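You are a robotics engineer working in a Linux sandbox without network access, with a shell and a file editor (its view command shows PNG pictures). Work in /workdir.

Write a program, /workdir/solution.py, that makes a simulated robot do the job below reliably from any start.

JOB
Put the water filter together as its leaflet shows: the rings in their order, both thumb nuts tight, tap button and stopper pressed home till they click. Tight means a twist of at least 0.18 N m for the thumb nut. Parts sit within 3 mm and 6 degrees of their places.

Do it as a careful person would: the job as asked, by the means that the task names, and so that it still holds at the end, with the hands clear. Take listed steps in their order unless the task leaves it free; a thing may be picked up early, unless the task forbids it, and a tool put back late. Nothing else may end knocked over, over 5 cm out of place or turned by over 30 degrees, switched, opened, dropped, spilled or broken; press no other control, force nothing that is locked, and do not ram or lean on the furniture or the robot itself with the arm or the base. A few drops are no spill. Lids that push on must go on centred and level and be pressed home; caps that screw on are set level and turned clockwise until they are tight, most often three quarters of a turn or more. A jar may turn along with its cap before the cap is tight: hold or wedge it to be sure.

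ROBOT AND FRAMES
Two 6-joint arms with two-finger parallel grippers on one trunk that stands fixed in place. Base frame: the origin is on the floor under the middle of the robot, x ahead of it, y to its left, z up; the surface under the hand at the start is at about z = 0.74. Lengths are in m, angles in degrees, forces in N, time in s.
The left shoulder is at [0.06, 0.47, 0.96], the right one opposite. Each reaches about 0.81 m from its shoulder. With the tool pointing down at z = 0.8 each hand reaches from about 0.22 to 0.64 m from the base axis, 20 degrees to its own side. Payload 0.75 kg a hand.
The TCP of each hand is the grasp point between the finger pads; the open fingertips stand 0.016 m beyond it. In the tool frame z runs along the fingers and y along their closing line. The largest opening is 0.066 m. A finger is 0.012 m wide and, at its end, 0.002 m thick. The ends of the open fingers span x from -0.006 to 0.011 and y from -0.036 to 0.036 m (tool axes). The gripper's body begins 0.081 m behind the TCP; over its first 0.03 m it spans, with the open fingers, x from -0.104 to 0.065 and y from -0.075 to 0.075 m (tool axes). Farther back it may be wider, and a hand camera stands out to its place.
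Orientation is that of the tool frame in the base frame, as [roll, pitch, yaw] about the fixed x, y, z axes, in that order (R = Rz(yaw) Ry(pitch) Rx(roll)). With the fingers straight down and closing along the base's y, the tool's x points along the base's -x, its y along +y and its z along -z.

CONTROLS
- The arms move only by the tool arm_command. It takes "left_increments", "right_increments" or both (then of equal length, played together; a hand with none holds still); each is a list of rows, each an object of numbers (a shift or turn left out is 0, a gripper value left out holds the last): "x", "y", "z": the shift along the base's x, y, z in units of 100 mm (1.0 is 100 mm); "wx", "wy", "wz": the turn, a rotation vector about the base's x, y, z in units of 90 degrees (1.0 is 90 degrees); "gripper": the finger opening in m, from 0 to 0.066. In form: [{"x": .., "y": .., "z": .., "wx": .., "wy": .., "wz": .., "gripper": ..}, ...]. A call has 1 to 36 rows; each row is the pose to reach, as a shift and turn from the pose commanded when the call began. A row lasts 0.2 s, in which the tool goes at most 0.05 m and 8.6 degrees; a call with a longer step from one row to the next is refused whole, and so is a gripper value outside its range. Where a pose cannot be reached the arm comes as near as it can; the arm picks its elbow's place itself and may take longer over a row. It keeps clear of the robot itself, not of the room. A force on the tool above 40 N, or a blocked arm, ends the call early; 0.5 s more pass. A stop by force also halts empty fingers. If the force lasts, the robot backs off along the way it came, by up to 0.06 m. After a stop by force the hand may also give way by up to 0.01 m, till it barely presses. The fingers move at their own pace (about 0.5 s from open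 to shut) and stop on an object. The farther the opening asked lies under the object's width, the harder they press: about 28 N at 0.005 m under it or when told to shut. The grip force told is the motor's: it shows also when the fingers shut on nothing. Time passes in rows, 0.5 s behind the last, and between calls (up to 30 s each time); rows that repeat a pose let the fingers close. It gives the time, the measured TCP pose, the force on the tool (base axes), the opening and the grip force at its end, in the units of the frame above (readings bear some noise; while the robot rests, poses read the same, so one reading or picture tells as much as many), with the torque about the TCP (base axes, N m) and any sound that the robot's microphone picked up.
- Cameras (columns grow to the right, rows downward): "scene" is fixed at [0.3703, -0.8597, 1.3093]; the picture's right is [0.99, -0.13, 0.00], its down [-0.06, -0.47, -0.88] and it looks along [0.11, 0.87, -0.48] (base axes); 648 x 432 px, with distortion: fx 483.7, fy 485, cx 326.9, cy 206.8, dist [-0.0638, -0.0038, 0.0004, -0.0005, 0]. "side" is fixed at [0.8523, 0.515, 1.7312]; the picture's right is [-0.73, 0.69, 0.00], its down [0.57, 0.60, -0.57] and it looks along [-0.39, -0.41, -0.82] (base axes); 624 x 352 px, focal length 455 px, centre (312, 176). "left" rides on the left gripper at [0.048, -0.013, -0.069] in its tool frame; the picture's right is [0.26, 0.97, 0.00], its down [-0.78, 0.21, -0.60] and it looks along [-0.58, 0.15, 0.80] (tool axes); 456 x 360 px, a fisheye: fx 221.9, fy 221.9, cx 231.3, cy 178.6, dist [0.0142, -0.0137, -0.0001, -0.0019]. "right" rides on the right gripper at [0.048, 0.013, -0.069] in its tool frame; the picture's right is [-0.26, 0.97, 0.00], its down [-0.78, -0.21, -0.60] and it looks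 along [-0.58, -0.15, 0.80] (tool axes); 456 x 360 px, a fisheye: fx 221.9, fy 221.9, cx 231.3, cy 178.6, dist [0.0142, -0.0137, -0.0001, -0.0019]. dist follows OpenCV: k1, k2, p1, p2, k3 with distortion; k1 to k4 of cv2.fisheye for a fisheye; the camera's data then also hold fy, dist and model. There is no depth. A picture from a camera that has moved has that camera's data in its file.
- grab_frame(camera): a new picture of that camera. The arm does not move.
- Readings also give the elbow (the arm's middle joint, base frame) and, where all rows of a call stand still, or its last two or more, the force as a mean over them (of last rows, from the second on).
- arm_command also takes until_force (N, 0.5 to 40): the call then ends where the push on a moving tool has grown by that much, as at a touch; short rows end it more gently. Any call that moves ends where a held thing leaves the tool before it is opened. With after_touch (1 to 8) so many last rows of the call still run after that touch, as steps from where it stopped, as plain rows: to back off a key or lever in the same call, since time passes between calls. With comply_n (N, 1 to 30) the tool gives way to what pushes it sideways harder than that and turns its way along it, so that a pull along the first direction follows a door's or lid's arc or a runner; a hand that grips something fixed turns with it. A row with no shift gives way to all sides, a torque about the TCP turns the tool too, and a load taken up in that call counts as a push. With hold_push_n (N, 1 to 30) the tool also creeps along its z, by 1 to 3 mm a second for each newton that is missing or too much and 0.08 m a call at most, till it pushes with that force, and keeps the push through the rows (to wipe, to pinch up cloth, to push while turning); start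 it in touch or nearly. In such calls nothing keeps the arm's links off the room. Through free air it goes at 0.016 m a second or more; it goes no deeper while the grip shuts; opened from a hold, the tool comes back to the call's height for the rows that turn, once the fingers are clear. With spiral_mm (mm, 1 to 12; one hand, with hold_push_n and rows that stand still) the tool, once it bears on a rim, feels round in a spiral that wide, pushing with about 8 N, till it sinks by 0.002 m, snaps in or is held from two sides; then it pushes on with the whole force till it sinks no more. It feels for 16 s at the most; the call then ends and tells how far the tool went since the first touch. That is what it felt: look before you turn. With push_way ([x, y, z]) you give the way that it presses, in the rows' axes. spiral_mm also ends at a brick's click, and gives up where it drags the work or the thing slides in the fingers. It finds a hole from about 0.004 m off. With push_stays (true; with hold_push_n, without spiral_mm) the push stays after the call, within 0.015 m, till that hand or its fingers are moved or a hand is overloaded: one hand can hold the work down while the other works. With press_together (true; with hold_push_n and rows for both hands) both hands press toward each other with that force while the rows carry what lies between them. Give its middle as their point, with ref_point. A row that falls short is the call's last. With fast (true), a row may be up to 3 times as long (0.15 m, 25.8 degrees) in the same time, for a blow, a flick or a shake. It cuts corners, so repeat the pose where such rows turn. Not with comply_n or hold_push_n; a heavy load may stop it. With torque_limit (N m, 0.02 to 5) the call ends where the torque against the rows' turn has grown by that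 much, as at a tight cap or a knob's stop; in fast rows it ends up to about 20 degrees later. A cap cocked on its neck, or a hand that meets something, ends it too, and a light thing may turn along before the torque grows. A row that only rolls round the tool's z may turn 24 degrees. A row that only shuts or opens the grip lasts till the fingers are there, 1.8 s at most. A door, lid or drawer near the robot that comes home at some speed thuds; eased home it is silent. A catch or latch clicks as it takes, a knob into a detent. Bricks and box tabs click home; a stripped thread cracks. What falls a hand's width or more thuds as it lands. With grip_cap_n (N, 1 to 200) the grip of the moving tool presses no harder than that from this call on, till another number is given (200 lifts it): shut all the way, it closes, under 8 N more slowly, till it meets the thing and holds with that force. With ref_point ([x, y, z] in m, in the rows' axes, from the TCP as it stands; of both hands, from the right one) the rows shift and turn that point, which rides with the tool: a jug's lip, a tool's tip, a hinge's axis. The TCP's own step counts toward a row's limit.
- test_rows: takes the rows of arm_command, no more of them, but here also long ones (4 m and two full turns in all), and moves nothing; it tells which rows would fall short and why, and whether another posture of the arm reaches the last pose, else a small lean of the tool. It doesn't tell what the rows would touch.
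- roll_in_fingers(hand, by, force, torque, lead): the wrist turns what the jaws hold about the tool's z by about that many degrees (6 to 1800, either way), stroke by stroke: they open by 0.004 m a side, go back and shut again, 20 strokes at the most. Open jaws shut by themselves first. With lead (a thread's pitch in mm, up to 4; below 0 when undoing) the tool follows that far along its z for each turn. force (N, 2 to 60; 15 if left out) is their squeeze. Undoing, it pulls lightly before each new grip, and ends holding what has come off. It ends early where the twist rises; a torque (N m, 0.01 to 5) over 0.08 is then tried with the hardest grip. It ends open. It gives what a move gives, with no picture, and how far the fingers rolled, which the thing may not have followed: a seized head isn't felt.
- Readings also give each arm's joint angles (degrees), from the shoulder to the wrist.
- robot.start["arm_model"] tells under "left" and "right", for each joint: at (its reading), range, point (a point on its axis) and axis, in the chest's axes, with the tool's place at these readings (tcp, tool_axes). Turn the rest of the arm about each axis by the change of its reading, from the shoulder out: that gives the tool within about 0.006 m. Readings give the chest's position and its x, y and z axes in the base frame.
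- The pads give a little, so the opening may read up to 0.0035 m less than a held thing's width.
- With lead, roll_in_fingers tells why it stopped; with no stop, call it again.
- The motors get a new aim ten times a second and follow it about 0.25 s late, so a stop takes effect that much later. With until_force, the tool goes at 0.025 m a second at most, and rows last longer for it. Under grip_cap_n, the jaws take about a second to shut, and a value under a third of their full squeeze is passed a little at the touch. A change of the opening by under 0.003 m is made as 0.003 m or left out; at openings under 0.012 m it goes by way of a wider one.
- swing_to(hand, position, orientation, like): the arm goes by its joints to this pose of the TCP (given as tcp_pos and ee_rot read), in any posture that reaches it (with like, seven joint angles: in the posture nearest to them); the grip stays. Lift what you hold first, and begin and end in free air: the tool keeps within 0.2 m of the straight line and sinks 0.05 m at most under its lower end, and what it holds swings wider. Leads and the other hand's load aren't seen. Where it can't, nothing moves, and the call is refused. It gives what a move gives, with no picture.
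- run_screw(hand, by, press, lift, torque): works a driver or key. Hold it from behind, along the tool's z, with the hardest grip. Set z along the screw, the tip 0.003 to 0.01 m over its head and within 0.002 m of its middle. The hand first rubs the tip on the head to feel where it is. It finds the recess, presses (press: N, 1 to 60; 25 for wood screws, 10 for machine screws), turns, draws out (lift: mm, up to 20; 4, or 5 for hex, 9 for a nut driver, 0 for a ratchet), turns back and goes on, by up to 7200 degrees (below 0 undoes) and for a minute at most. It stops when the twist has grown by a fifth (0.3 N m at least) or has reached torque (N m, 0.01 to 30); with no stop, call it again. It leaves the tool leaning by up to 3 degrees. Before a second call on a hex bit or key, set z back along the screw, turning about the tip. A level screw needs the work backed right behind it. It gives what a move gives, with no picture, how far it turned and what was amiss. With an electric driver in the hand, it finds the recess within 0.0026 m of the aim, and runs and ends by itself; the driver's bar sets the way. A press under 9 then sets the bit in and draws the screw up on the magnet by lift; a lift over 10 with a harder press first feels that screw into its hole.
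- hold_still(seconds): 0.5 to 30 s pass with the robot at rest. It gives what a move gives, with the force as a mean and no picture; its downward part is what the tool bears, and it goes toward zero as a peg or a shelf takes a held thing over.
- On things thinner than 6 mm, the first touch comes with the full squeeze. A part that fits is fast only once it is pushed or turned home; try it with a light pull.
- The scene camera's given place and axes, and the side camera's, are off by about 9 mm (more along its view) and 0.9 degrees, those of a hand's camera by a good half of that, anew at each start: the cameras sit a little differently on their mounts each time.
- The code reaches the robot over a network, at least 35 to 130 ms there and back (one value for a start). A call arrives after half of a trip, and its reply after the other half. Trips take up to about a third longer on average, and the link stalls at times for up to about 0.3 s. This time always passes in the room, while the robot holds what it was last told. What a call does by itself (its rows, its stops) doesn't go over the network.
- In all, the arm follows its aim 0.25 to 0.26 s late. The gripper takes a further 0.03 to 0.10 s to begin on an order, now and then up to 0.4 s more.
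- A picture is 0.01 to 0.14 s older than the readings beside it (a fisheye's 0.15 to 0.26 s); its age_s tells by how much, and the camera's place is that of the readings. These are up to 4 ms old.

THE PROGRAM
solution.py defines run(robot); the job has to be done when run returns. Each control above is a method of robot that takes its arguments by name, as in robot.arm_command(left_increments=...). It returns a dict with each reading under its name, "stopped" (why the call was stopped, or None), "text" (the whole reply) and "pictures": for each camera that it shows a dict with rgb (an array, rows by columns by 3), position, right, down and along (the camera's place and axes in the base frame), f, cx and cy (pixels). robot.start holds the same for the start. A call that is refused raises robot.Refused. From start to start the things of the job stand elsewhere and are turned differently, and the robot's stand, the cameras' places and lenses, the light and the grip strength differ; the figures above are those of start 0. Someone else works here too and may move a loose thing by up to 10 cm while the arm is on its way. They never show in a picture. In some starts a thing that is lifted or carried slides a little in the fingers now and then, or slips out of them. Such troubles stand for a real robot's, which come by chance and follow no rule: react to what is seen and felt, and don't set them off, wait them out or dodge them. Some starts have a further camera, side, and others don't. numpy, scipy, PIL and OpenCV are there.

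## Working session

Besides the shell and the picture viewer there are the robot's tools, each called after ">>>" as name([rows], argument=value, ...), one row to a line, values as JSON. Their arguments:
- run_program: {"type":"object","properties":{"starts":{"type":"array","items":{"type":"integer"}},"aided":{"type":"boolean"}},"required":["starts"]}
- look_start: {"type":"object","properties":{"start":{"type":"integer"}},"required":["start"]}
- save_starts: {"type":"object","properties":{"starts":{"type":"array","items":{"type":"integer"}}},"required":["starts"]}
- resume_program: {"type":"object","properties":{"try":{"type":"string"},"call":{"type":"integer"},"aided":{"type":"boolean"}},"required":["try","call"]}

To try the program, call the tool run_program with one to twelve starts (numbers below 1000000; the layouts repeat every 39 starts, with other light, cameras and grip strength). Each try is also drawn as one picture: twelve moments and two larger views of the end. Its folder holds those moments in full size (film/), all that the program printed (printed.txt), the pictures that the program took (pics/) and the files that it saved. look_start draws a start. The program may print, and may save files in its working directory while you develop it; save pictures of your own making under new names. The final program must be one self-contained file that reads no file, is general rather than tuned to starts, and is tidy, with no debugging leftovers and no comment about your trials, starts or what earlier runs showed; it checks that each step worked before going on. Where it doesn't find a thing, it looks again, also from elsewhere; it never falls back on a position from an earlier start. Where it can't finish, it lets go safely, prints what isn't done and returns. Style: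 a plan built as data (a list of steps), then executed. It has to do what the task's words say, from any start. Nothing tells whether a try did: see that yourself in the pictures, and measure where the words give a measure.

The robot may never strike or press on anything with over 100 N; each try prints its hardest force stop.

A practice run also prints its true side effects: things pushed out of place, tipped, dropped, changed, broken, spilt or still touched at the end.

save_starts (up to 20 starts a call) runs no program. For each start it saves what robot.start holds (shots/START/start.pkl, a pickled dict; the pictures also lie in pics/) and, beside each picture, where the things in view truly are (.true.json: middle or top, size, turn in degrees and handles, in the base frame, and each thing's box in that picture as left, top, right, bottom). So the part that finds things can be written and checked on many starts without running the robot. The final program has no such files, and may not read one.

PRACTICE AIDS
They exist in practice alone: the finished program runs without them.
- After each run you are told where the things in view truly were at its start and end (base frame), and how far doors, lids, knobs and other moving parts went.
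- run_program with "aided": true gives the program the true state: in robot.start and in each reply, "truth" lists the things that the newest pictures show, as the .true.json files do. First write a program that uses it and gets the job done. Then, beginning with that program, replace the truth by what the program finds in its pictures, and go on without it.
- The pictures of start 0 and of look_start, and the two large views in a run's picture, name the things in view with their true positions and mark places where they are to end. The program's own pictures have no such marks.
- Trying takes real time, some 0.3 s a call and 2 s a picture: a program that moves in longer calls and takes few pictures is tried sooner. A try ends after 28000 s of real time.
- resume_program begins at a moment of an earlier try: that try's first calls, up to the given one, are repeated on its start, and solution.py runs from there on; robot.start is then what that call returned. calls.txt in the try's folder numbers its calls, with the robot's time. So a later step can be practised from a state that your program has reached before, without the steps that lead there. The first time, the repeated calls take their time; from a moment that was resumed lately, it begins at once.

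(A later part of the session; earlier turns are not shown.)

```bash
cd /workdir; ls runs | tail -8; for d in runs/045_start*; do echo == $d; grep -E "^(BEFORE|STEP)" $d/out.txt | head -80; done
```

```text
044_start70
044_start71
044_start79
044_start88
045_start10
045_start16
045_start18
045_start19
== runs/045_start10
BEFORE 130.0 -90.0
STEP 0 131.0 -90.0 -0.02
STEP 4 134.0 -90.0 -0.33
STEP 8 138.0 -90.0 -0.33
STEP 12 142.0 -90.0 -0.23
STEP 16 146.0 -90.0 -0.25
STEP 20 150.0 -90.0 -0.18
STEP 24 154.0 -90.0 -0.22
STEP 28 158.0 -90.0 -0.1
STEP 32 162.0 -90.0 -0.14
STEP 36 166.0 -90.0 -0.14
STEP 40 170.0 -90.0 -0.15
STEP 44 174.0 -90.0 -0.17
STEP 48 179.0 -90.0 -0.15
STEP 52 -178.0 -90.0 -0.13
STEP 56 -173.0 -89.0 -0.2
STEP 60 -169.0 -89.0 -0.15
STEP 64 -165.0 -89.0 -0.2
STEP 68 -161.0 -89.0 -0.19
STEP 72 -157.0 -89.0 0.03
STEP 68 -161.0 -89.0 0.17
STEP 64 -164.0 -89.0 0.24
STEP 60 -168.0 -89.0 0.22
STEP 56 -173.0 -89.0 0.14
STEP 52 -176.0 -89.0 0.14
STEP 48 -180.0 -89.0 0.17
STEP 44 176.0 -89.0 0.18
STEP 40 173.0 -89.0 0.19
STEP 36 169.0 -89.0 0.17
STEP 32 165.0 -89.0 0.18
STEP 28 161.0 -89.0 0.13
STEP 24 157.0 -89.0 0.13
STEP 20 154.0 -89.0 0.18
STEP 16 150.0 -89.0 0.17
STEP 12 150.0 -89.0 0.08
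STEP 8 150.0 -89.0 0.1
STEP 4 147.0 -89.0 0.19
STEP 0 143.0 -89.0 0.27
STEP -4 140.0 -89.0 0.3
STEP -8 136.0 -90.0 0.28
STEP -12 132.0 -90.0 0.2
STEP -16 130.0 -90.0 0.62
STEP -20 130.0 -90.0 0.6
BEFORE 97.0 -85.0
STEP 0 97.0 -85.0 -0.07
STEP 4 100.0 -85.0 -0.39
STEP 8 103.0 -85.0 -0.3
STEP 12 108.0 -85.0 -0.28
STEP 16 111.0 -85.0 -0.27
STEP 20 115.0 -85.0 -0.23
STEP 24 119.0 -85.0 -0.23
STEP 28 124.0 -85.0 -0.12
STEP 32 127.0 -85.0 -0.16
STEP 36 131.0 -85.0 -0.16
STEP 40 136.0 -85.0 -0.13
STEP 44 140.0 -85.0 -0.14
STEP 48 144.0 -85.0 -0.17
STEP 52 148.0 -85.0 -0.12
STEP 56 151.0 -85.0 -0.13
STEP 60 155.0 -85.0 -0.15
STEP 64 160.0 -85.0 -0.14
STEP 68 163.0 -85.0 -0.18
STEP 72 168.0 -85.0 -0.15
STEP 68 164.0 -85.0 0.11
STEP 64 160.0 -85.0 0.11
STEP 60 155.0 -85.0 0.14
STEP 56 152.0 -85.0 0.13
STEP 52 147.0 -85.0 0.1
STEP 48 143.0 -85.0 0.12
STEP 44 139.0 -85.0 0.13
STEP 40 135.0 -85.0 0.1
STEP 36 131.0 -85.0 0.11
STEP 32 127.0 -85.0 0.14
STEP 28 123.0 -85.0 0.13
STEP 24 119.0 -85.0 0.17
STEP 20 116.0 -85.0 0.22
STEP 16 112.0 -85.0 0.24
STEP 12 108.0 -85.0 0.29
STEP 8 104.0 -85.0 0.33
STEP 4 101.0 -85.0 0.35
== runs/045_start16
BEFORE -70.0 -94.0
STEP 0 -70.0 -94.0 0.04
STEP 4 -70.0 -94.0 -0.3
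STEP 8 -66.0 -94.0 -0.34
STEP 12 -62.0 -94.0 -0.31
STEP 16 -59.0 -94.0 -0.36
STEP 20 -55.0 -94.0 -0.29
STEP 24 -51.0 -94.0 -0.25
STEP 28 -47.0 -94.0 -0.23
STEP 32 -43.0 -94.0 -0.18
STEP 36 -39.0 -94.0 -0.09
STEP 40 -35.0 -94.0 -0.22
STEP 44 -31.0 -94.0 -0.21
STEP 48 -27.0 -94.0 -0.19
STEP 52 -23.0 -94.0 -0.19
STEP 56 -19.0 -94.0 -0.2
STEP 60 -15.0 -94.0 -0.22
STEP 64 -11.0 -94.0 -0.16
STEP 68 -7.0 -94.0 -0.22
STEP 72 -3.0 -94.0 -0.14
STEP 68 -7.0 -94.0 0.26
STEP 64 -11.0 -94.0 0.26
STEP 60 -15.0 -94.0 0.2
STEP 56 -19.0 -94.0 0.11
STEP 52 -23.0 -94.0 0.2
STEP 48 -27.0 -94.0 0.18
STEP 44 -31.0 -94.0 0.19
STEP 40 -35.0 -94.0 0.18
STEP 36 -39.0 -94.0 0.22
STEP 32 -43.0 -94.0 0.14
STEP 28 -47.0 -94.0 0.2
STEP 24 -50.0 -94.0 0.24
STEP 20 -54.0 -94.0 0.31
STEP 16 -58.0 -94.0 0.33
STEP 12 -62.0 -94.0 0.37
STEP 8 -66.0 -94.0 0.4
STEP 4 -70.0 -94.0 0.37
STEP 0 -70.0 -94.0 0.87
STEP -4 -70.0 -94.0 0.68
STEP -8 -70.0 -94.0 0.66
STEP -12 -70.0 -94.0 0.62
STEP -16 -73.0 -97.0 0.61
STEP -20 -75.0 -99.0 0.53
BEFORE -72.0 -99.0
STEP 0 -70.0 -97.0 -0.01
STEP 4 -67.0 -96.0 -0.41
STEP 8 -63.0 -96.0 -0.39
STEP 12 -59.0 -93.0 -0.36
STEP 16 -54.0 -93.0 -0.39
STEP 20 -50.0 -93.0 -0.29
STEP 24 -46.0 -93.0 -0.29
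STEP 28 -42.0 -93.0 -0.19
STEP 32 -37.0 -93.0 -0.19
STEP 36 -33.0 -93.0 -0.13
STEP 40 -29.0 -94.0 -0.17
STEP 44 -25.0 -94.0 -0.17
STEP 48 -21.0 -94.0 -0.16
STEP 52 -16.0 -94.0 -0.18
STEP 56 -12.0 -94.0 -0.17
STEP 60 -8.0 -94.0 -0.16
STEP 64 -4.0 -94.0 -0.17
STEP 68 0.0 -94.0 -0.14
STEP 72 4.0 -94.0 -0.15
STEP 68 0.0 -94.0 0.18
STEP 64 -4.0 -94.0 0.16
STEP 60 -8.0 -94.0 0.16
STEP 56 -12.0 -94.0 0.2
STEP 52 -16.0 -94.0 0.19
STEP 48 -20.0 -94.0 0.19
STEP 44 -24.0 -94.0 0.16
STEP 40 -28.0 -94.0 0.18
STEP 36 -32.0 -94.0 0.18
STEP 32 -36.0 -94.0 0.19
STEP 28 -40.0 -94.0 0.16
STEP 24 -44.0 -94.0 0.15
STEP 20 -48.0 -94.0 0.27
STEP 16 -52.0 -94.0 0.26
STEP 12 -55.0 -94.0 0.34
STEP 8 -59.0 -95.0 0.38
STEP 4 -63.0 -95.0 0.39
== runs/045_start18
BEFORE -174.0 -92.0
STEP 0 -174.0 -92.0 0.04
STEP 4 -170.0 -92.0 -0.37
STEP 8 -166.0 -92.0 -0.37
STEP 12 -162.0 -92.0 -0.33
STEP 16 -158.0 -92.0 -0.27
STEP 20 -153.0 -92.0 -0.21
STEP 24 -149.0 -92.0 -0.17
STEP 28 -145.0 -92.0 -0.13
STEP 32 -141.0 -92.0 -0.15
STEP 36 -134.0 -92.0 -0.06
STEP 40 -129.0 -92.0 -0.14
STEP 44 -125.0 -92.0 -0.14
STEP 48 -121.0 -92.0 -0.15
STEP 52 -117.0 -92.0 -0.13
STEP 56 -113.0 -92.0 -0.14
STEP 60 -108.0 -92.0 -0.01
STEP 64 -105.0 -92.0 -0.14
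STEP 68 -101.0 -92.0 -0.14
STEP 72 -97.0 -92.0 -0.15
STEP 68 -101.0 -92.0 0.12
STEP 64 -104.0 -92.0 0.09
STEP 60 -108.0 -92.0 0.15
STEP 56 -112.0 -92.0 0.14
STEP 52 -116.0 -93.0 0.15
STEP 48 -120.0 -93.0 0.1
STEP 44 -124.0 -93.0 0.13
STEP 40 -128.0 -93.0 0.12
STEP 36 -132.0 -93.0 0.1
STEP 32 -136.0 -93.0 0.17
STEP 28 -140.0 -93.0 0.1
STEP 24 -144.0 -93.0 0.14
STEP 20 -148.0 -93.0 0.14
STEP 16 -152.0 -93.0 0.2
STEP 12 -156.0 -93.0 0.21
STEP 8 -160.0 -93.0 0.25
STEP 4 -164.0 -93.0 0.3
STEP 0 -167.0 -93.0 0.34
STEP -4 -171.0 -93.0 0.34
STEP -8 -174.0 -93.0 0.52
STEP -12 -176.0 -94.0 0.77
STEP -16 -176.0 -94.0 0.71
STEP -20 -177.0 -95.0 0.72
BEFORE -101.0 -96.0
STEP 0 -101.0 -96.0 0.04
STEP 4 -101.0 -96.0 -0.23
STEP 8 -101.0 -96.0 -0.12
STEP 12 -101.0 -96.0 -0.01
STEP 16 -101.0 -96.0 -0.34
STEP 20 -97.0 -96.0 -0.35
STEP 24 -93.0 -96.0 -0.37
STEP 28 -89.0 -96.0 -0.34
STEP 32 -85.0 -96.0 -0.29
STEP 36 -81.0 -96.0 -0.27
STEP 40 -78.0 -96.0 -0.19
STEP 44 -74.0 -96.0 -0.21
STEP 48 -70.0 -96.0 -0.17
STEP 52 -66.0 -96.0 -0.17
STEP 56 -62.0 -96.0 -0.15
STEP 60 -58.0 -96.0 -0.14
STEP 64 -54.0 -96.0 -0.17
STEP 68 -50.0 -96.0 -0.22
STEP 72 -46.0 -96.0 -0.2
STEP 68 -50.0 -96.0 0.17
STEP 64 -54.0 -96.0 0.13
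STEP 60 -58.0 -96.0 0.17
STEP 56 -62.0 -96.0 0.13
STEP 52 -66.0 -96.0 0.15
STEP 48 -69.0 -96.0 0.18
STEP 44 -74.0 -96.0 0.17
STEP 40 -77.0 -96.0 0.16
STEP 36 -81.0 -96.0 0.24
STEP 32 -85.0 -96.0 0.17
STEP 28 -89.0 -96.0 0.27
STEP 24 -93.0 -96.0 0.33
STEP 20 -97.0 -96.0 0.25
STEP 16 -100.0 -96.0 0.33
STEP 12 -101.0 -96.0 0.75
STEP 8 -102.0 -97.0 0.69
STEP 4 -103.0 -98.0 0.59
== runs/045_start19
BEFORE 149.0 -92.0
STEP 0 149.0 -92.0 -0.02
STEP 4 153.0 -92.0 -0.31
STEP 8 157.0 -92.0 -0.32
STEP 12 161.0 -92.0 -0.3
STEP 16 165.0 -92.0 -0.23
STEP 20 169.0 -92.0 -0.29
STEP 24 173.0 -92.0 -0.22
STEP 28 177.0 -92.0 -0.14
STEP 32 -179.0 -92.0 -0.13
STEP 36 -175.0 -92.0 -0.18
STEP 40 -171.0 -92.0 -0.16
STEP 44 -167.0 -92.0 -0.19
STEP 48 -163.0 -92.0 -0.2
STEP 52 -159.0 -92.0 -0.2
STEP 56 -155.0 -92.0 -0.17
STEP 60 -151.0 -92.0 -0.19
STEP 64 -146.0 -92.0 -0.17
STEP 68 -142.0 -92.0 -0.22
STEP 72 -139.0 -92.0 -0.17
STEP 68 -142.0 -92.0 0.13
STEP 64 -146.0 -92.0 0.12
STEP 60 -150.0 -92.0 0.13
STEP 56 -154.0 -92.0 0.15
STEP 52 -158.0 -92.0 0.11
STEP 48 -161.0 -92.0 0.21
STEP 44 -165.0 -92.0 0.15
STEP 40 -170.0 -92.0 0.11
STEP 36 -173.0 -92.0 0.19
STEP 32 -177.0 -92.0 0.14
STEP 28 179.0 -92.0 0.15
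STEP 24 175.0 -92.0 0.21
STEP 20 171.0 -92.0 0.22
STEP 16 167.0 -92.0 0.24
STEP 12 163.0 -92.0 0.3
STEP 8 159.0 -92.0 0.32
STEP 4 155.0 -92.0 0.37
STEP 0 151.0 -92.0 0.33
STEP -4 149.0 -92.0 0.77
STEP -8 149.0 -92.0 0.79
STEP -12 149.0 -92.0 0.73
STEP -16 149.0 -92.0 0.66
STEP -20 149.0 -92.0 0.64
BEFORE 171.0 -92.0
STEP 0 171.0 -92.0 0.21
STEP 4 171.0 -92.0 -0.11
STEP 8 172.0 -92.0 -0.37
STEP 12 176.0 -92.0 -0.43
STEP 16 180.0 -92.0 -0.37
STEP 20 -176.0 -92.0 -0.29
STEP 24 -172.0 -92.0 -0.16
STEP 28 -168.0 -92.0 -0.25
STEP 32 -164.0 -92.0 -0.18
STEP 36 -160.0 -92.0 -0.15
STEP 40 -156.0 -92.0 -0.13
STEP 44 -152.0 -92.0 -0.08
STEP 48 -148.0 -92.0 -0.15
STEP 52 -144.0 -92.0 -0.15
STEP 56 -140.0 -92.0 -0.17
STEP 60 -136.0 -92.0 -0.14
STEP 64 -132.0 -92.0 -0.15
STEP 68 -129.0 -92.0 -0.13
STEP 72 -125.0 -92.0 -0.19
STEP 68 -128.0 -92.0 0.14
STEP 64 -132.0 -92.0 0.17
STEP 60 -136.0 -92.0 0.17
STEP 56 -140.0 -92.0 0.15
STEP 52 -144.0 -92.0 0.18
STEP 48 -148.0 -92.0 0.17
STEP 44 -152.0 -92.0 0.17
STEP 40 -156.0 -92.0 0.11
STEP 36 -160.0 -92.0 0.13
STEP 32 -164.0 -92.0 0.21
STEP 28 -168.0 -92.0 0.26
STEP 24 -172.0 -92.0 0.3
STEP 20 -176.0 -92.0 0.33
STEP 16 -180.0 -92.0 0.34
STEP 12 176.0 -92.0 0.39
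STEP 8 172.0 -92.0 0.34
STEP 4 170.0 -92.0 0.81
```

```bash
cd /workdir; cat exp/e42.py; wc -l src/*.py
```

```text
PLAN=[s for s in PLAN if s.kind is NUT]
Assembler.prepare=lambda s:None
_tighten=Assembler.tighten
def tru(name,p):
    c=[o for o in G['robot'].truth if o['name']==name and 'centre' in o]
    o=min(c,key=lambda o:norm(np.array(o['centre'])-p),default=None)
    return o['yaw'] if o else None
def measured(self,step):
    _tighten(self,step)
    try:
        nut=self.built[step.slot]; arm,tools=plan_stroke(self.room,nut); at=min(len(tools)-8,max(18,len(tools)//2))
        self.travel(arm, arm.calibration.angles(shifted(tools[at], NUT_HEADROOM * UP)), gap_for(NUT, True))
        arm.close_in(shifted(tools[at], self.confirm(arm, nut) * [1, 1, 0]), PINCH)
        arm.look(); say('BEFORE',tru('thumb nut',nut.place),tru('filter base',nut.place))
        arm.set_grip(0); self.see_nut(arm,nut); start=arm.tool
        for a in list(range(0,72,4))+list(range(72,-24,-4)):
            arm.follow(arm.calibration.angles(turned_about(start,nut.place,rad(a)*UP)[None]),push=-12*UP,checks=0); M=arm.reply[arm.name+'_moment'][2]
            arm.look(); say('STEP',a,tru('thumb nut',nut.place),tru('filter base',nut.place),M)
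        arm.relax(); arm.set_grip(gap_for(NUT,True)); self.rise(arm,HEADROOM); self.find_base_again()
    except Exception as e: say(traceback.format_exc()); self.recover()
Assembler.tighten=measured
   111 src/a_geom.py
    91 src/b_kinematics.py
   136 src/c_camera.py
   101 src/d_shapes.py
   207 src/e_fitting.py
   181 src/f_arm.py
   156 src/g_room.py
   208 src/h_grasps.py
   266 src/i_survey.py
    47 src/j_plan.py
   195 src/k_looking.py
   430 src/l_handling.py
  2129 total
```

```bash
cd /workdir; cat > z6.py <<'E'
import glob,numpy as np
for d in sorted(glob.glob('runs/045_start*')):
    runs=[]
    for l in open(d+'/out.txt'):
        w=l.split()
        if w and w[0]=='BEFORE': runs.append([float(w[1])-float(w[2]),[]])
        elif w and w[0]=='STEP': runs[-1][1].append([float(x) for x in w[1:]])
    for b,s in runs:
        s=np.array(s); rel=(s[:,1]-s[:,2]-b+180)%360-180; M=s[:,3]
        und=np.arange(len(s))<=18
        free=np.median(M[und&(rel>36)]); m=und&(rel>1)&(rel<24)
        p=np.polyfit(rel[m],-(M[m]-free),1)
        free2=np.median(M[~und&(rel>36)]); m2=~und&(rel>1)&(rel<24); p2=np.polyfit(rel[m2],M[m2]-free2,1)
        print(d,'min rel',rel.min(),'undo: T0 %.2f seat %.0f'%(p[1],-p[1]/p[0]),'redo: T0 %.2f seat %.0f'%(p2[1],-p2[1]/p2[0]),'max',M.max())
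E
python z6.py
```

```text
runs/045_start10 min rel 0.0 undo: T0 0.23 seat 24 redo: T0 0.12 seat 18 max 0.62
runs/045_start10 min rel -1.0 undo: T0 0.24 seat 31 redo: T0 0.28 seat 28 max 0.35
runs/045_start16 min rel 0.0 undo: T0 0.18 seat 30 redo: T0 0.25 seat 24 max 0.87
runs/045_start16 min rel 0.0 undo: T0 0.26 seat 37 redo: T0 0.30 seat 23 max 0.78
runs/045_start18 min rel 0.0 undo: T0 0.29 seat 29 redo: T0 0.26 seat 31 max 0.77
runs/045_start18 min rel 0.0 undo: T0 0.25 seat 30 redo: T0 0.16 seat 35 max 0.75
runs/045_start19 min rel 0.0 undo: T0 0.14 seat 43 redo: T0 0.25 seat 36 max 0.79
runs/045_start19 min rel -1.0 undo: T0 0.34 seat 24 redo: T0 0.25 seat 34 max 0.98
```

```bash
cd /workdir; cat src/l_handling.py
```

```text
# ---------------------------------------------------------------- handling the parts

FINGERTIP = np.array([0.0075, 0.0, 0.016])
TAP_HANDLE = Kind("tap", None, [(0, 11, -12, 11)], grip=(22, 2, 0))
# How a part may have moved in the fingers: what is free, how unlikely that is, and the turn to begin the fit from.
WAYS_IN_HAND = [(GRIPPED, 0.0, (0, 0, 0)), *((PIVOTED, 0.05, (0, angle, 0)) for angle in (0, -0.25, 0.25, -0.5, 0.5)),
                *((TWISTED, 0.15, (angle, 0, 0)) for angle in (0, -0.07, 0.07))]
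FEELING_OFFSETS = [np.zeros(3)] * 3 + [0.0018 * slanted(90, rad(heading)) for heading in (0, 180, 120, 300, 240, 60)]


def set_on(tool, held, goal):
    """The tool's pose, turned as little as can be, in which a held part lies as the goal does."""
    part = tool @ held.pose
    return pose(goal[:3, 3], turn_onto(part[:3, 2], goal[:3, 2]) @ part[:3, :3]) @ inverse(held.pose)


def gripped(held, kind):
    """A part's pose in the tool frame once the pads have squared and centred it, with its y along their closing line."""
    R = turn_onto(UP, held[:3, 2] * [1, kind is TANK or abs(held[1, 2]) > 0.07, 1])
    R = R @ turn(math.atan2(-R[1, 0], R[1, 1]) * UP)
    x, y, z = held[:3, 3]
    return pose([x, R[1] @ [0, math.copysign(kind.grip_radius, y), -kind.grip_height], z], R)


class Assembler(Looker):
    """Carries out the steps of the plan."""

    def clicked(self):
        """Whether a click was heard since the last part was picked up."""
        return any(arm.clicked for arm in self.arms)

    # ---- picking up and putting down

    def confirm(self, arm, thing):
        """Looks whether a part still lies where it did. Tells by how much it is seen beside that."""
        view, seen = arm.look(), replace(thing, spread=UPRIGHT)
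        score = refit([view], seen, self.room.around(thing))
        shift, ray = seen.place - thing.place, unit(seen.place - view.camera()[:3, 3])
        shift -= 0.7 * ray * (shift @ ray)
        if score < 0.3 or norm(shift) > 0.005:
            raise Trouble(f"the {thing.kind.name} is no longer where it was")
        return shift

    def pick(self, thing, move):
        arm, kind, back = move.arm, thing.kind, way_back(move.tool)
        self.travel(arm, arm.calibration.angles(shifted(move.tool, HEADROOM * back)), gap_for(kind))
        if arm.close_in(shifted(move.tool, self.confirm(arm, thing) * [1, 1, 0.5]), PINCH, -back) > 0.005:
            raise Trouble(f"something is in the way to the {kind.name}")
        arm.set_grip(0)
        if abs(arm.opening - kind.width + 0.001) > 0.3 * kind.width + 0.001:
            raise Trouble(f"the fingers missed the {kind.name}")
        for each in self.arms:
            each.clicked = False
        thing.pose, thing.holder, arm.held = gripped(inverse(arm.tool) @ thing.pose, kind), arm.calibration, thing
        self.rise(arm, HEADROOM, back)
        self.see_in_hand(arm, arm.look())

    def see_in_hand(self, arm, view):
        """Finds how the held part lies in the fingers: turned as before, unless the view clearly shows otherwise."""
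        thing, down = arm.held, -arm.tool[2, :3] * [1, 0, 1]
        if thing.kind is SEAT:
            thing.stretch = 1.0, np.clip((arm.opening + 0.001) / SEAT.width, 0.9, 1.0), 1.0
        squared = gripped(thing.pose, thing.kind)
        fits, others = [], self.room.around() if thing.kind is TANK else ()
        for (spread, doubt, vector), slide in product(WAYS_IN_HAND, (0, 0.005)):
            guess = turned_about(squared, PINCH, squared[:3, :3] @ vector)
            trial = replace(thing, pose=shifted(guess, slide * down), spread=spread)
            score = refit([view], trial, others, (12 if thing.kind is TANK else 8, 8, 5, 3, 2))
            change = 0.4 * angle_between(trial.axis, thing.axis) + 8 * norm(trial.place - thing.place)
            fits.append((score - doubt * (thing.kind is not TANK) - change, score, trial.pose))
        _, score, thing.pose = max(fits, key=lambda fit: fit[0])
        if score < (0.2 if thing.kind is TANK else 0.3) or arm.opening < 0.5 * thing.kind.width:
            raise Trouble(f"the {thing.kind.name} does not lie well in the fingers")

    def hover(self, arm, stop):
        """Carries the held part over a stop. Gives the tool's pose at that stop."""
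        tools = stop.pose @ SPINS @ inverse(arm.held.pose)
        costs = rate_tools(self.room, arm, tools, arm.held.kind, stop, spare=-0.002)
        if not np.isfinite(costs).any():
            raise Trouble(f"the {arm.held.kind.name} cannot be put down as it lies in the fingers")
        self.travel(arm, arm.calibration.angles(shifted(tools[costs.argmin()], stop.headroom * UP)))
        return tools[costs.argmin()]

    def release(self, arm):
        thing = arm.held
        thing.pose, thing.holder, thing.stretch, arm.held = arm.tool @ thing.pose, None, Thing.stretch, None
        return thing

    def let_go(self, arm, narrow=False):
        thing = self.release(arm)
        arm.relax()
        arm.set_grip(max(gap_for(thing.kind, narrow), arm.opening + 0.008))
        self.rise(arm, HEADROOM, UP if narrow else way_back(arm.tool))
        return thing

    def set_down(self, arm, stop):
        tool = self.hover(arm, stop)
        arm.go_straight(shifted(tool, 0.01 * UP), 0.008)
        arm.lower(tool[2, 3] - 0.02)
        return self.let_go(arm)

    # ---- making room

    def fetch(self, thing, keep_free=()):
        """Takes a part to a free place, first moving what keeps the hand from it. Tells whether it could be reached."""
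        for limit in (5.0, 5.5, np.inf):
            others = [*self.room.around(thing), *keep_free]
            places = free_places(self.room, thing.kind, others)
            move = plan_fetch(self.room, thing, places, others)
            if move and move.cost < limit:
                self.pick(thing, move)
                self.set_down(move.arm, move.stop)
                return True
            if places and limit < np.inf and not keep_free:
                blocker = find_blocker(self.room, thing)
                if blocker in self.loose():
                    self.fetch(self.inspected(blocker), [Thing(BASE, shifted(thing.pose, -0.02 * UP))])
                elif self.room_to_draw():
                    self.draw_base()
        return False

    def inspected(self, thing):
        found = self.inspect(thing)
        if found is None:
            raise Trouble(f"the {thing.kind.name} is no longer where it was")
        return found

    def drawn_base(self):
        """The base as it would stand after a pull on its tap, towards the robot."""
        return Thing(BASE, shifted(self.base.pose, 0.05 * unit(self.base.pose[:3, 0] - [0.6, 0, 0])))

    def room_to_draw(self):
        return len(self.built) == 1 and self.room.beyond_board(self.drawn_base().place)[:2].max() < -0.07

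    def draw_base(self):
        """Draws the base nearer by its tap, after clearing the way."""
        ghost, tap = self.drawn_base(), pose([*TAP.tubes[0, 4:], 0.051])
        for thing in self.loose():
            gaps = norm(np.array([ghost.place, (ghost.pose @ tap)[:3, 3]])[:, :2] - thing.place[:2], axis=1) - thing.kind.radius
            in_the_way = gaps[0] < BASE.radius + 0.012 or gaps[1] < 0.06 * (thing.kind.top > 0.02)
            if in_the_way and not self.fetch(self.inspected(thing), [ghost]):
                raise Trouble(f"the {thing.kind.name} is in the base's way")
        grasps, grasp_costs = square_grasps(TAP_HANDLE)
        rated = [rate_grasps(self.room, grasps, TAP_HANDLE, Stop(base.pose @ tap, [base, *self.loose()], final=True)) for base in (self.base, ghost)]
        costs = rated[0][1] + rated[1][1] + grasp_costs
        if not np.isfinite(costs).any():
            raise Trouble("the tap is out of reach")
        best = np.unravel_index(costs.argmin(), costs.shape)
        arm, tool, shift = self.arms[best[0]], rated[0][0][best], ghost.place - self.base.place
        self.travel(arm, arm.calibration.angles(shifted(tool, HEADROOM * UP)), gap_for(TAP_HANDLE, True))
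        if not self.base_stands(arm.look()) or arm.close_in(tool, PINCH) > 0.005:
            raise Trouble("the base is not where it was")
        arm.set_grip(0)
        arm.go_straight(shifted(tool, shift), 0.004, push=5 * unit(shift), checks=0)
        arm.relax()
        handle = carry(arm.tool, PINCH)
        heading = spun(math.atan2(*(handle - self.base.place)[1::-1]))
        self.shift_base(shifted(heading, np.r_[handle[:2] - carry(heading, tap[:3, 3])[:2], BOARD]))
        arm.set_grip(gap_for(TAP_HANDLE))
        self.rise(arm, HEADROOM)
        self.find_base_again()

    def prepare(self):
        """Brings the base within reach, and fetches the parts that the hand could not get at when their turn comes."""
        ghosts = self.finished_filter()
        while self.room_to_draw() and not all(
                within_reach(self.room, step.kind, self.goal(step, [self.base, *list(ghosts.values())[:index]], ghosts[step]))
                for index, step in enumerate(ghosts)):
            self.draw_base()
            ghosts = self.finished_filter()
        for kind in KINDS[1:]:
            for thing in self.loose(kind):
                earlier = [ghost for ghost in self.finished_filter().values() if KINDS.index(ghost.kind) < KINDS.index(kind)]
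                if thing in self.room.things and not within_reach(self.room, kind, Stop(thing.pose, self.room.around(thing) + earlier)):
                    self.fetch(self.inspected(thing))

    def finished_filter(self):
        """For each step that fits a part, that part as it will stand."""
        ghosts, supports = {}, {BASE: self.base}
        for step in PLAN:
            if step.action == "fit":
                ghosts[step] = supports[step.kind] = Thing(step.kind, supports[step.support].pose @ pose(1e-3 * np.array(step.place)))
        return ghosts

    # ---- the steps

    def goal(self, step, things, ghost=None):
        place = ghost.place if ghost else carry(self.built[step.support, 0].pose, 1e-3 * np.array(step.place))
        return Stop(pose(place), things, 1e-3 * step.drop, True)

    def choose(self, step):
        """The part for a step: one that lies at its place already, else the one farthest to that side."""
        place = self.goal(step, []).pose[:3, 3]
        self.search([step.kind])
        if self.room.lacks(step.kind):
            self.search_on_things(step.kind)
        if self.room.lacks(step.kind):
            self.inspect(Thing(step.kind, pose(place)))
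        if not self.loose(step.kind):
            raise Trouble(f"no {step.kind.name} was found")
        return max(self.loose(step.kind), key=lambda thing: (
            not thing.doubted, norm(thing.place[:2] - place[:2]) < 0.03, thing.place[1] * (place - self.base.place)[1]))

    def bring(self, step):
        """Gets a part for the step into a hand, in a grasp that serves at its place, unless it lies there already."""
        part = None
        for _ in range(6):
            part = self.inspect(part if part in self.loose(step.kind) else self.choose(step))
            if part not in self.loose(step.kind):
                continue
            goal = self.goal(step, self.room.around(part))
            if norm(part.place - goal.pose[:3, 3]) < 0.0025:
                return part
            move = plan_move(self.room, part, goal)
            if move is None:
                part.doubted = not self.fetch(part)
                if part.doubted:
                    raise Trouble(f"the {step.kind.name} is out of reach")
                continue
            self.pick(part, move)
            if move.stop.final:
                return part
            self.set_down(move.arm, move.stop)
        raise Trouble(f"the {step.kind.name} could not be gripped as its place asks")

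    def line_up(self, arm, step, offset):
        """Brings the held part just over where it will first touch. Gives the tool's height with the part home."""
        part, goal = arm.held, shifted(self.goal(step, []).pose, offset)
        tool = self.hover(arm, self.goal(step, self.room.around()))
        for count in range(7):
            better, foot = set_on(tool, part, goal), carry(part.pose, part.kind.bottom * UP)
            if norm(difference(tool, better)[3:]) > rad(6):
                tool = self.hover(arm, self.goal(step, self.room.around()))
                better = set_on(tool, part, goal)
            arm.close_in(shifted(better, (1e-3 * step.slide + 0.003) * UP), foot)
            self.see_in_hand(arm, arm.look())
            seen = arm.tool @ part.pose
            aside = norm((carry(seen, part.kind.bottom * UP) - goal[:3, 3])[:2])
            if aside < (5e-4 + 0.006 * part.kind.radius) * (1 + 0.15 * count) and tilt_of(seen) < step.askew + 0.3 * count:
                return arm.tool[2, 3] - (seen - goal)[2, 3]
        raise Trouble(f"the {step.kind.name} could not be lined up")

    def slide_on(self, arm, step):
        """Lowers the held part into its place and lets go. Where it catches, it is lifted and tried again, then a little aside."""
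        measured = False
        for count, offset in enumerate(FEELING_OFFSETS):
            self.hover(arm, self.goal(step, self.room.around()))
            view = arm.look()
            self.see_in_hand(arm, view)
            if not measured and (count == 2 or not self.base_stands(view)):
                self.find_base_again()
                measured = True
            if arm.lower(self.line_up(arm, step, offset)) < min(0.012, 4.3e-4 * step.slide):
                return self.let_go(arm, narrow=True)
            arm.relax()
            self.rise(arm)
        raise Trouble(f"the {step.kind.name} does not go on")

    def fit(self, step):
        part, views = self.bring(step), []
        for arm in self.arms:
            if arm.held:
                self.slide_on(arm, step)
                views.append(arm.look())
        self.check(step, part, views)
        self.built[step.slot] = part

    def check(self, step, part, views):
        """Makes sure that a part sits in its place, and notes how exactly."""
        for again in (part.kind.radius > 0.05 or not views, True):
            part.pose, part.spread = self.goal(step, []).pose, NEARLY
            if again:
                views = views + self.look_at(part.place + part.kind.top * UP, 0.04 + part.kind.radius)
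            score = refit(views, part, self.room.things, (6, 4, 3, 2, 2))
            miss = part.place - self.goal(step, []).pose[:3, 3]
            if score > 0.35 and norm(miss) < 0.0028 and tilt_of(part.pose) < 5:
                part.pose = pose(part.place * [1, 1, 0] + (part.place - miss) * UP)
                return
        raise Trouble(f"the {part.kind.name} does not sit in its place")

    def press(self, step):
        """Presses a part home, unless it has clicked home already."""
        part = self.built[step.slot]
        if not self.clicked():
            self.push_on(part, step.force)
        if not self.clicked():
            raise Trouble(f"the {step.kind.name} did not click")
        part.pose = shifted(part.pose, UP * (self.goal(step, []).pose[2, 3] - part.place[2]))

    def push_on(self, part, most):
        """Pushes on a part with the shut fingertips, harder and harder till it clicks."""
        turns = [grasp_pose(part.kind, lean)[:3, :3] for lean in range(6, 66, 6)]
        touches = np.array([pose((part.kind.top + 0.008) * UP - R @ FINGERTIP, R) for R in turns])
        tools, costs = rate_grasps(self.room, touches, part.kind, Stop(part.pose, self.room.around(part), final=True))
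        best = np.unravel_index((costs + 0.1 * np.arange(len(turns))).argmin(), costs.shape)
        if not np.isfinite(costs[best]):
            raise Trouble(f"the {part.kind.name} is out of reach")
        arm = self.arms[best[0]]
        self.travel(arm, arm.calibration.angles(shifted(tools[best], 0.035 * UP)), WIDE_OPEN)
        tool = shifted(tools[best], self.confirm(arm, part))
        arm.set_grip(0)
        arm.close_in(tool, FINGERTIP)
        arm.lower(arm.tool[2, 3] - 0.016)
        touching = arm.angles[None]
        for force in np.arange(4, most + 1, 4):
            if not self.clicked():
                arm.follow(touching, push=-force * UP, checks=0)
        arm.relax()
        self.rise(arm, HEADROOM)

    def see_nut(self, arm, nut):
        """Finds where a nut stands on its rod."""
        view = arm.look()
        trials = [replace(nut, pose=shifted(nut.pose, rise * UP), spread=UPRIGHT) for rise in (0, -0.004, 0.004)]
        scores = [refit([view], trial, (), (8, 5, 3, 2)) for trial in trials]
        if max(scores) < 0.45:
            raise Trouble("the thumb nut is not where it was")
        nut.pose = pose(trials[np.argmax(scores)].place)

    def stroke(self, arm, nut, count):
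        """Grips a nut and turns it about its axis, pressing the base down. Tells after how many steps the twist stopped it."""
        arm.set_grip(0)
        if abs(arm.opening - NUT.width) > 0.005:
            raise Trouble("the fingers missed the thumb nut")
        self.see_nut(arm, nut)
        tools = np.array([turned_about(arm.tool, nut.place, -rad(STROKE_STEP) * index * UP) for index in range(1, count + 1)])
        postures = arm.calibration.angles(tools)
        count = np.append(comfort(postures) < -LEEWAY / 2, True).argmax()
        if count < 5:
            raise Trouble("the thumb nut is out of reach")
        try:
            arm.follow(postures[:count], push=-12 * UP, checks=0, torque_limit=0.25)
            arm.relax()
            stalled = False
        except Stopped:
            count, stalled = norm(postures[:count] - arm.angles, axis=1).argmin(), "torque" in arm.reply["stopped"]
        arm.set_grip(gap_for(NUT, True))
        return count, stalled

    def tighten(self, step):
        """Turns a nut clockwise, stroke by stroke, till the twist stops a stroke and then another at its very start."""
        nut, home = self.built[step.slot], self.goal(step, []).pose[:3, 3]
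        planned = np.r_[home[:2], nut.place[2]]
        nut.pose = pose(planned)
        arm, tools = plan_stroke(self.room, nut)
        at = middle = len(tools) // 2
        self.travel(arm, arm.calibration.angles(shifted(tools[at], NUT_HEADROOM * UP)), gap_for(NUT, True))
        if arm.close_in(shifted(tools[at], self.confirm(arm, nut) * [1, 1, 0]), PINCH) > 0.005:
            raise Trouble("something is in the way to the thumb nut")
        stalls = strokes = 0
        while stalls < 2:
            if strokes * len(tools) * STROKE_STEP > 12 * 360 or norm(nut.place - home) > 0.02:
                raise Trouble("the thumb nut does not turn tight")
            arm.follow(arm.calibration.angles(shifted(tools[:at + 1:2][::-1], nut.place - planned)))
            at, stalled = self.stroke(arm, nut, len(tools) - 1)
            stalls, strokes = stalled * (stalls + 1 if at < 10 else 1), strokes + 1
        arm.follow(arm.calibration.angles(shifted(tools[min(at, middle):middle + 1], nut.place - planned)))
        self.rise(arm, HEADROOM)
        view = arm.look()
        if norm((nut.place - planned)[:2]) > 0.0015:
            self.find_base_again()
        self.check(step, nut, [view])

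    def recover(self):
        """Gets the hands clear after trouble, and puts down what they still hold."""
        for arm in self.arms:
            if arm.held or not self.parked(arm):
                arm.relax()
                if arm.held and arm.opening < 0.5 * arm.held.kind.width:
                    self.forget(self.release(arm))
                if not arm.held:
                    arm.set_grip(arm.opening + 0.012)
                self.rise(arm, 0.02)
            if arm.held:
                self.put_aside(arm)

    def put_aside(self, arm):
        kind, others = arm.held.kind, self.room.around()
        axes = UP, (arm.tool @ arm.held.pose)[:3, 2], *(slanted(90, heading) for heading in HEADINGS), -UP
        for above, axis, place in product((0.003, 0.015), axes, free_places(self.room, kind, others)):
            stop = Stop(lying(kind, place, axis, BOARD + above), others)
            if np.isfinite(rate_tools(self.room, arm, stop.pose @ SPINS @ inverse(arm.held.pose), kind, stop)).any():
                return self.set_down(arm, stop)
        raise Trouble(f"there is no place to put the {kind.name} down")


# ---------------------------------------------------------------- the job

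ATTEMPTS = 8
# A fit or a plan that breaks down numerically counts as a failed attempt, too.
MISHAPS = (Trouble, ArithmeticError, LookupError, ValueError)


def insist(robot, worker, action, *arguments):
    """Does something, and after trouble recovers and tries again. Gives the last trouble, or None once it has worked."""
    trouble, worker.room.balked = None, []
    for attempt in range(ATTEMPTS):
        worker.room.whim = np.random.default_rng(attempt).normal(0, 2, 6) * (attempt > 1)
        try:
            if trouble:
                worker.recover()
                worker.find_base_again()
            action(*arguments)
            return None
        except (*MISHAPS, robot.Refused) as error:
            trouble = error
            worker.room.balked += [arm.angles for arm in worker.arms if not worker.parked(arm)]
    return trouble


def run(robot):
    worker = Assembler(robot)
    to_do = list(PLAN)
    trouble = insist(robot, worker, worker.survey)
    if not trouble:
        insist(robot, worker, worker.prepare)
    while to_do and not trouble:
        trouble = insist(robot, worker, getattr(worker, to_do[0].action), to_do[0])
        if not trouble:
            to_do.pop(0)
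    try:
        worker.recover()
        for arm in worker.arms:
            worker.park(arm)
    except (*MISHAPS, robot.Refused) as error:
        print(f"The hands are not clear: {error}.")
    if to_do:
        print(f"Stopped, because {trouble}. Not done: {', '.join(map(str, to_do))}.")
    else:
        print("The filter is put together.")
```

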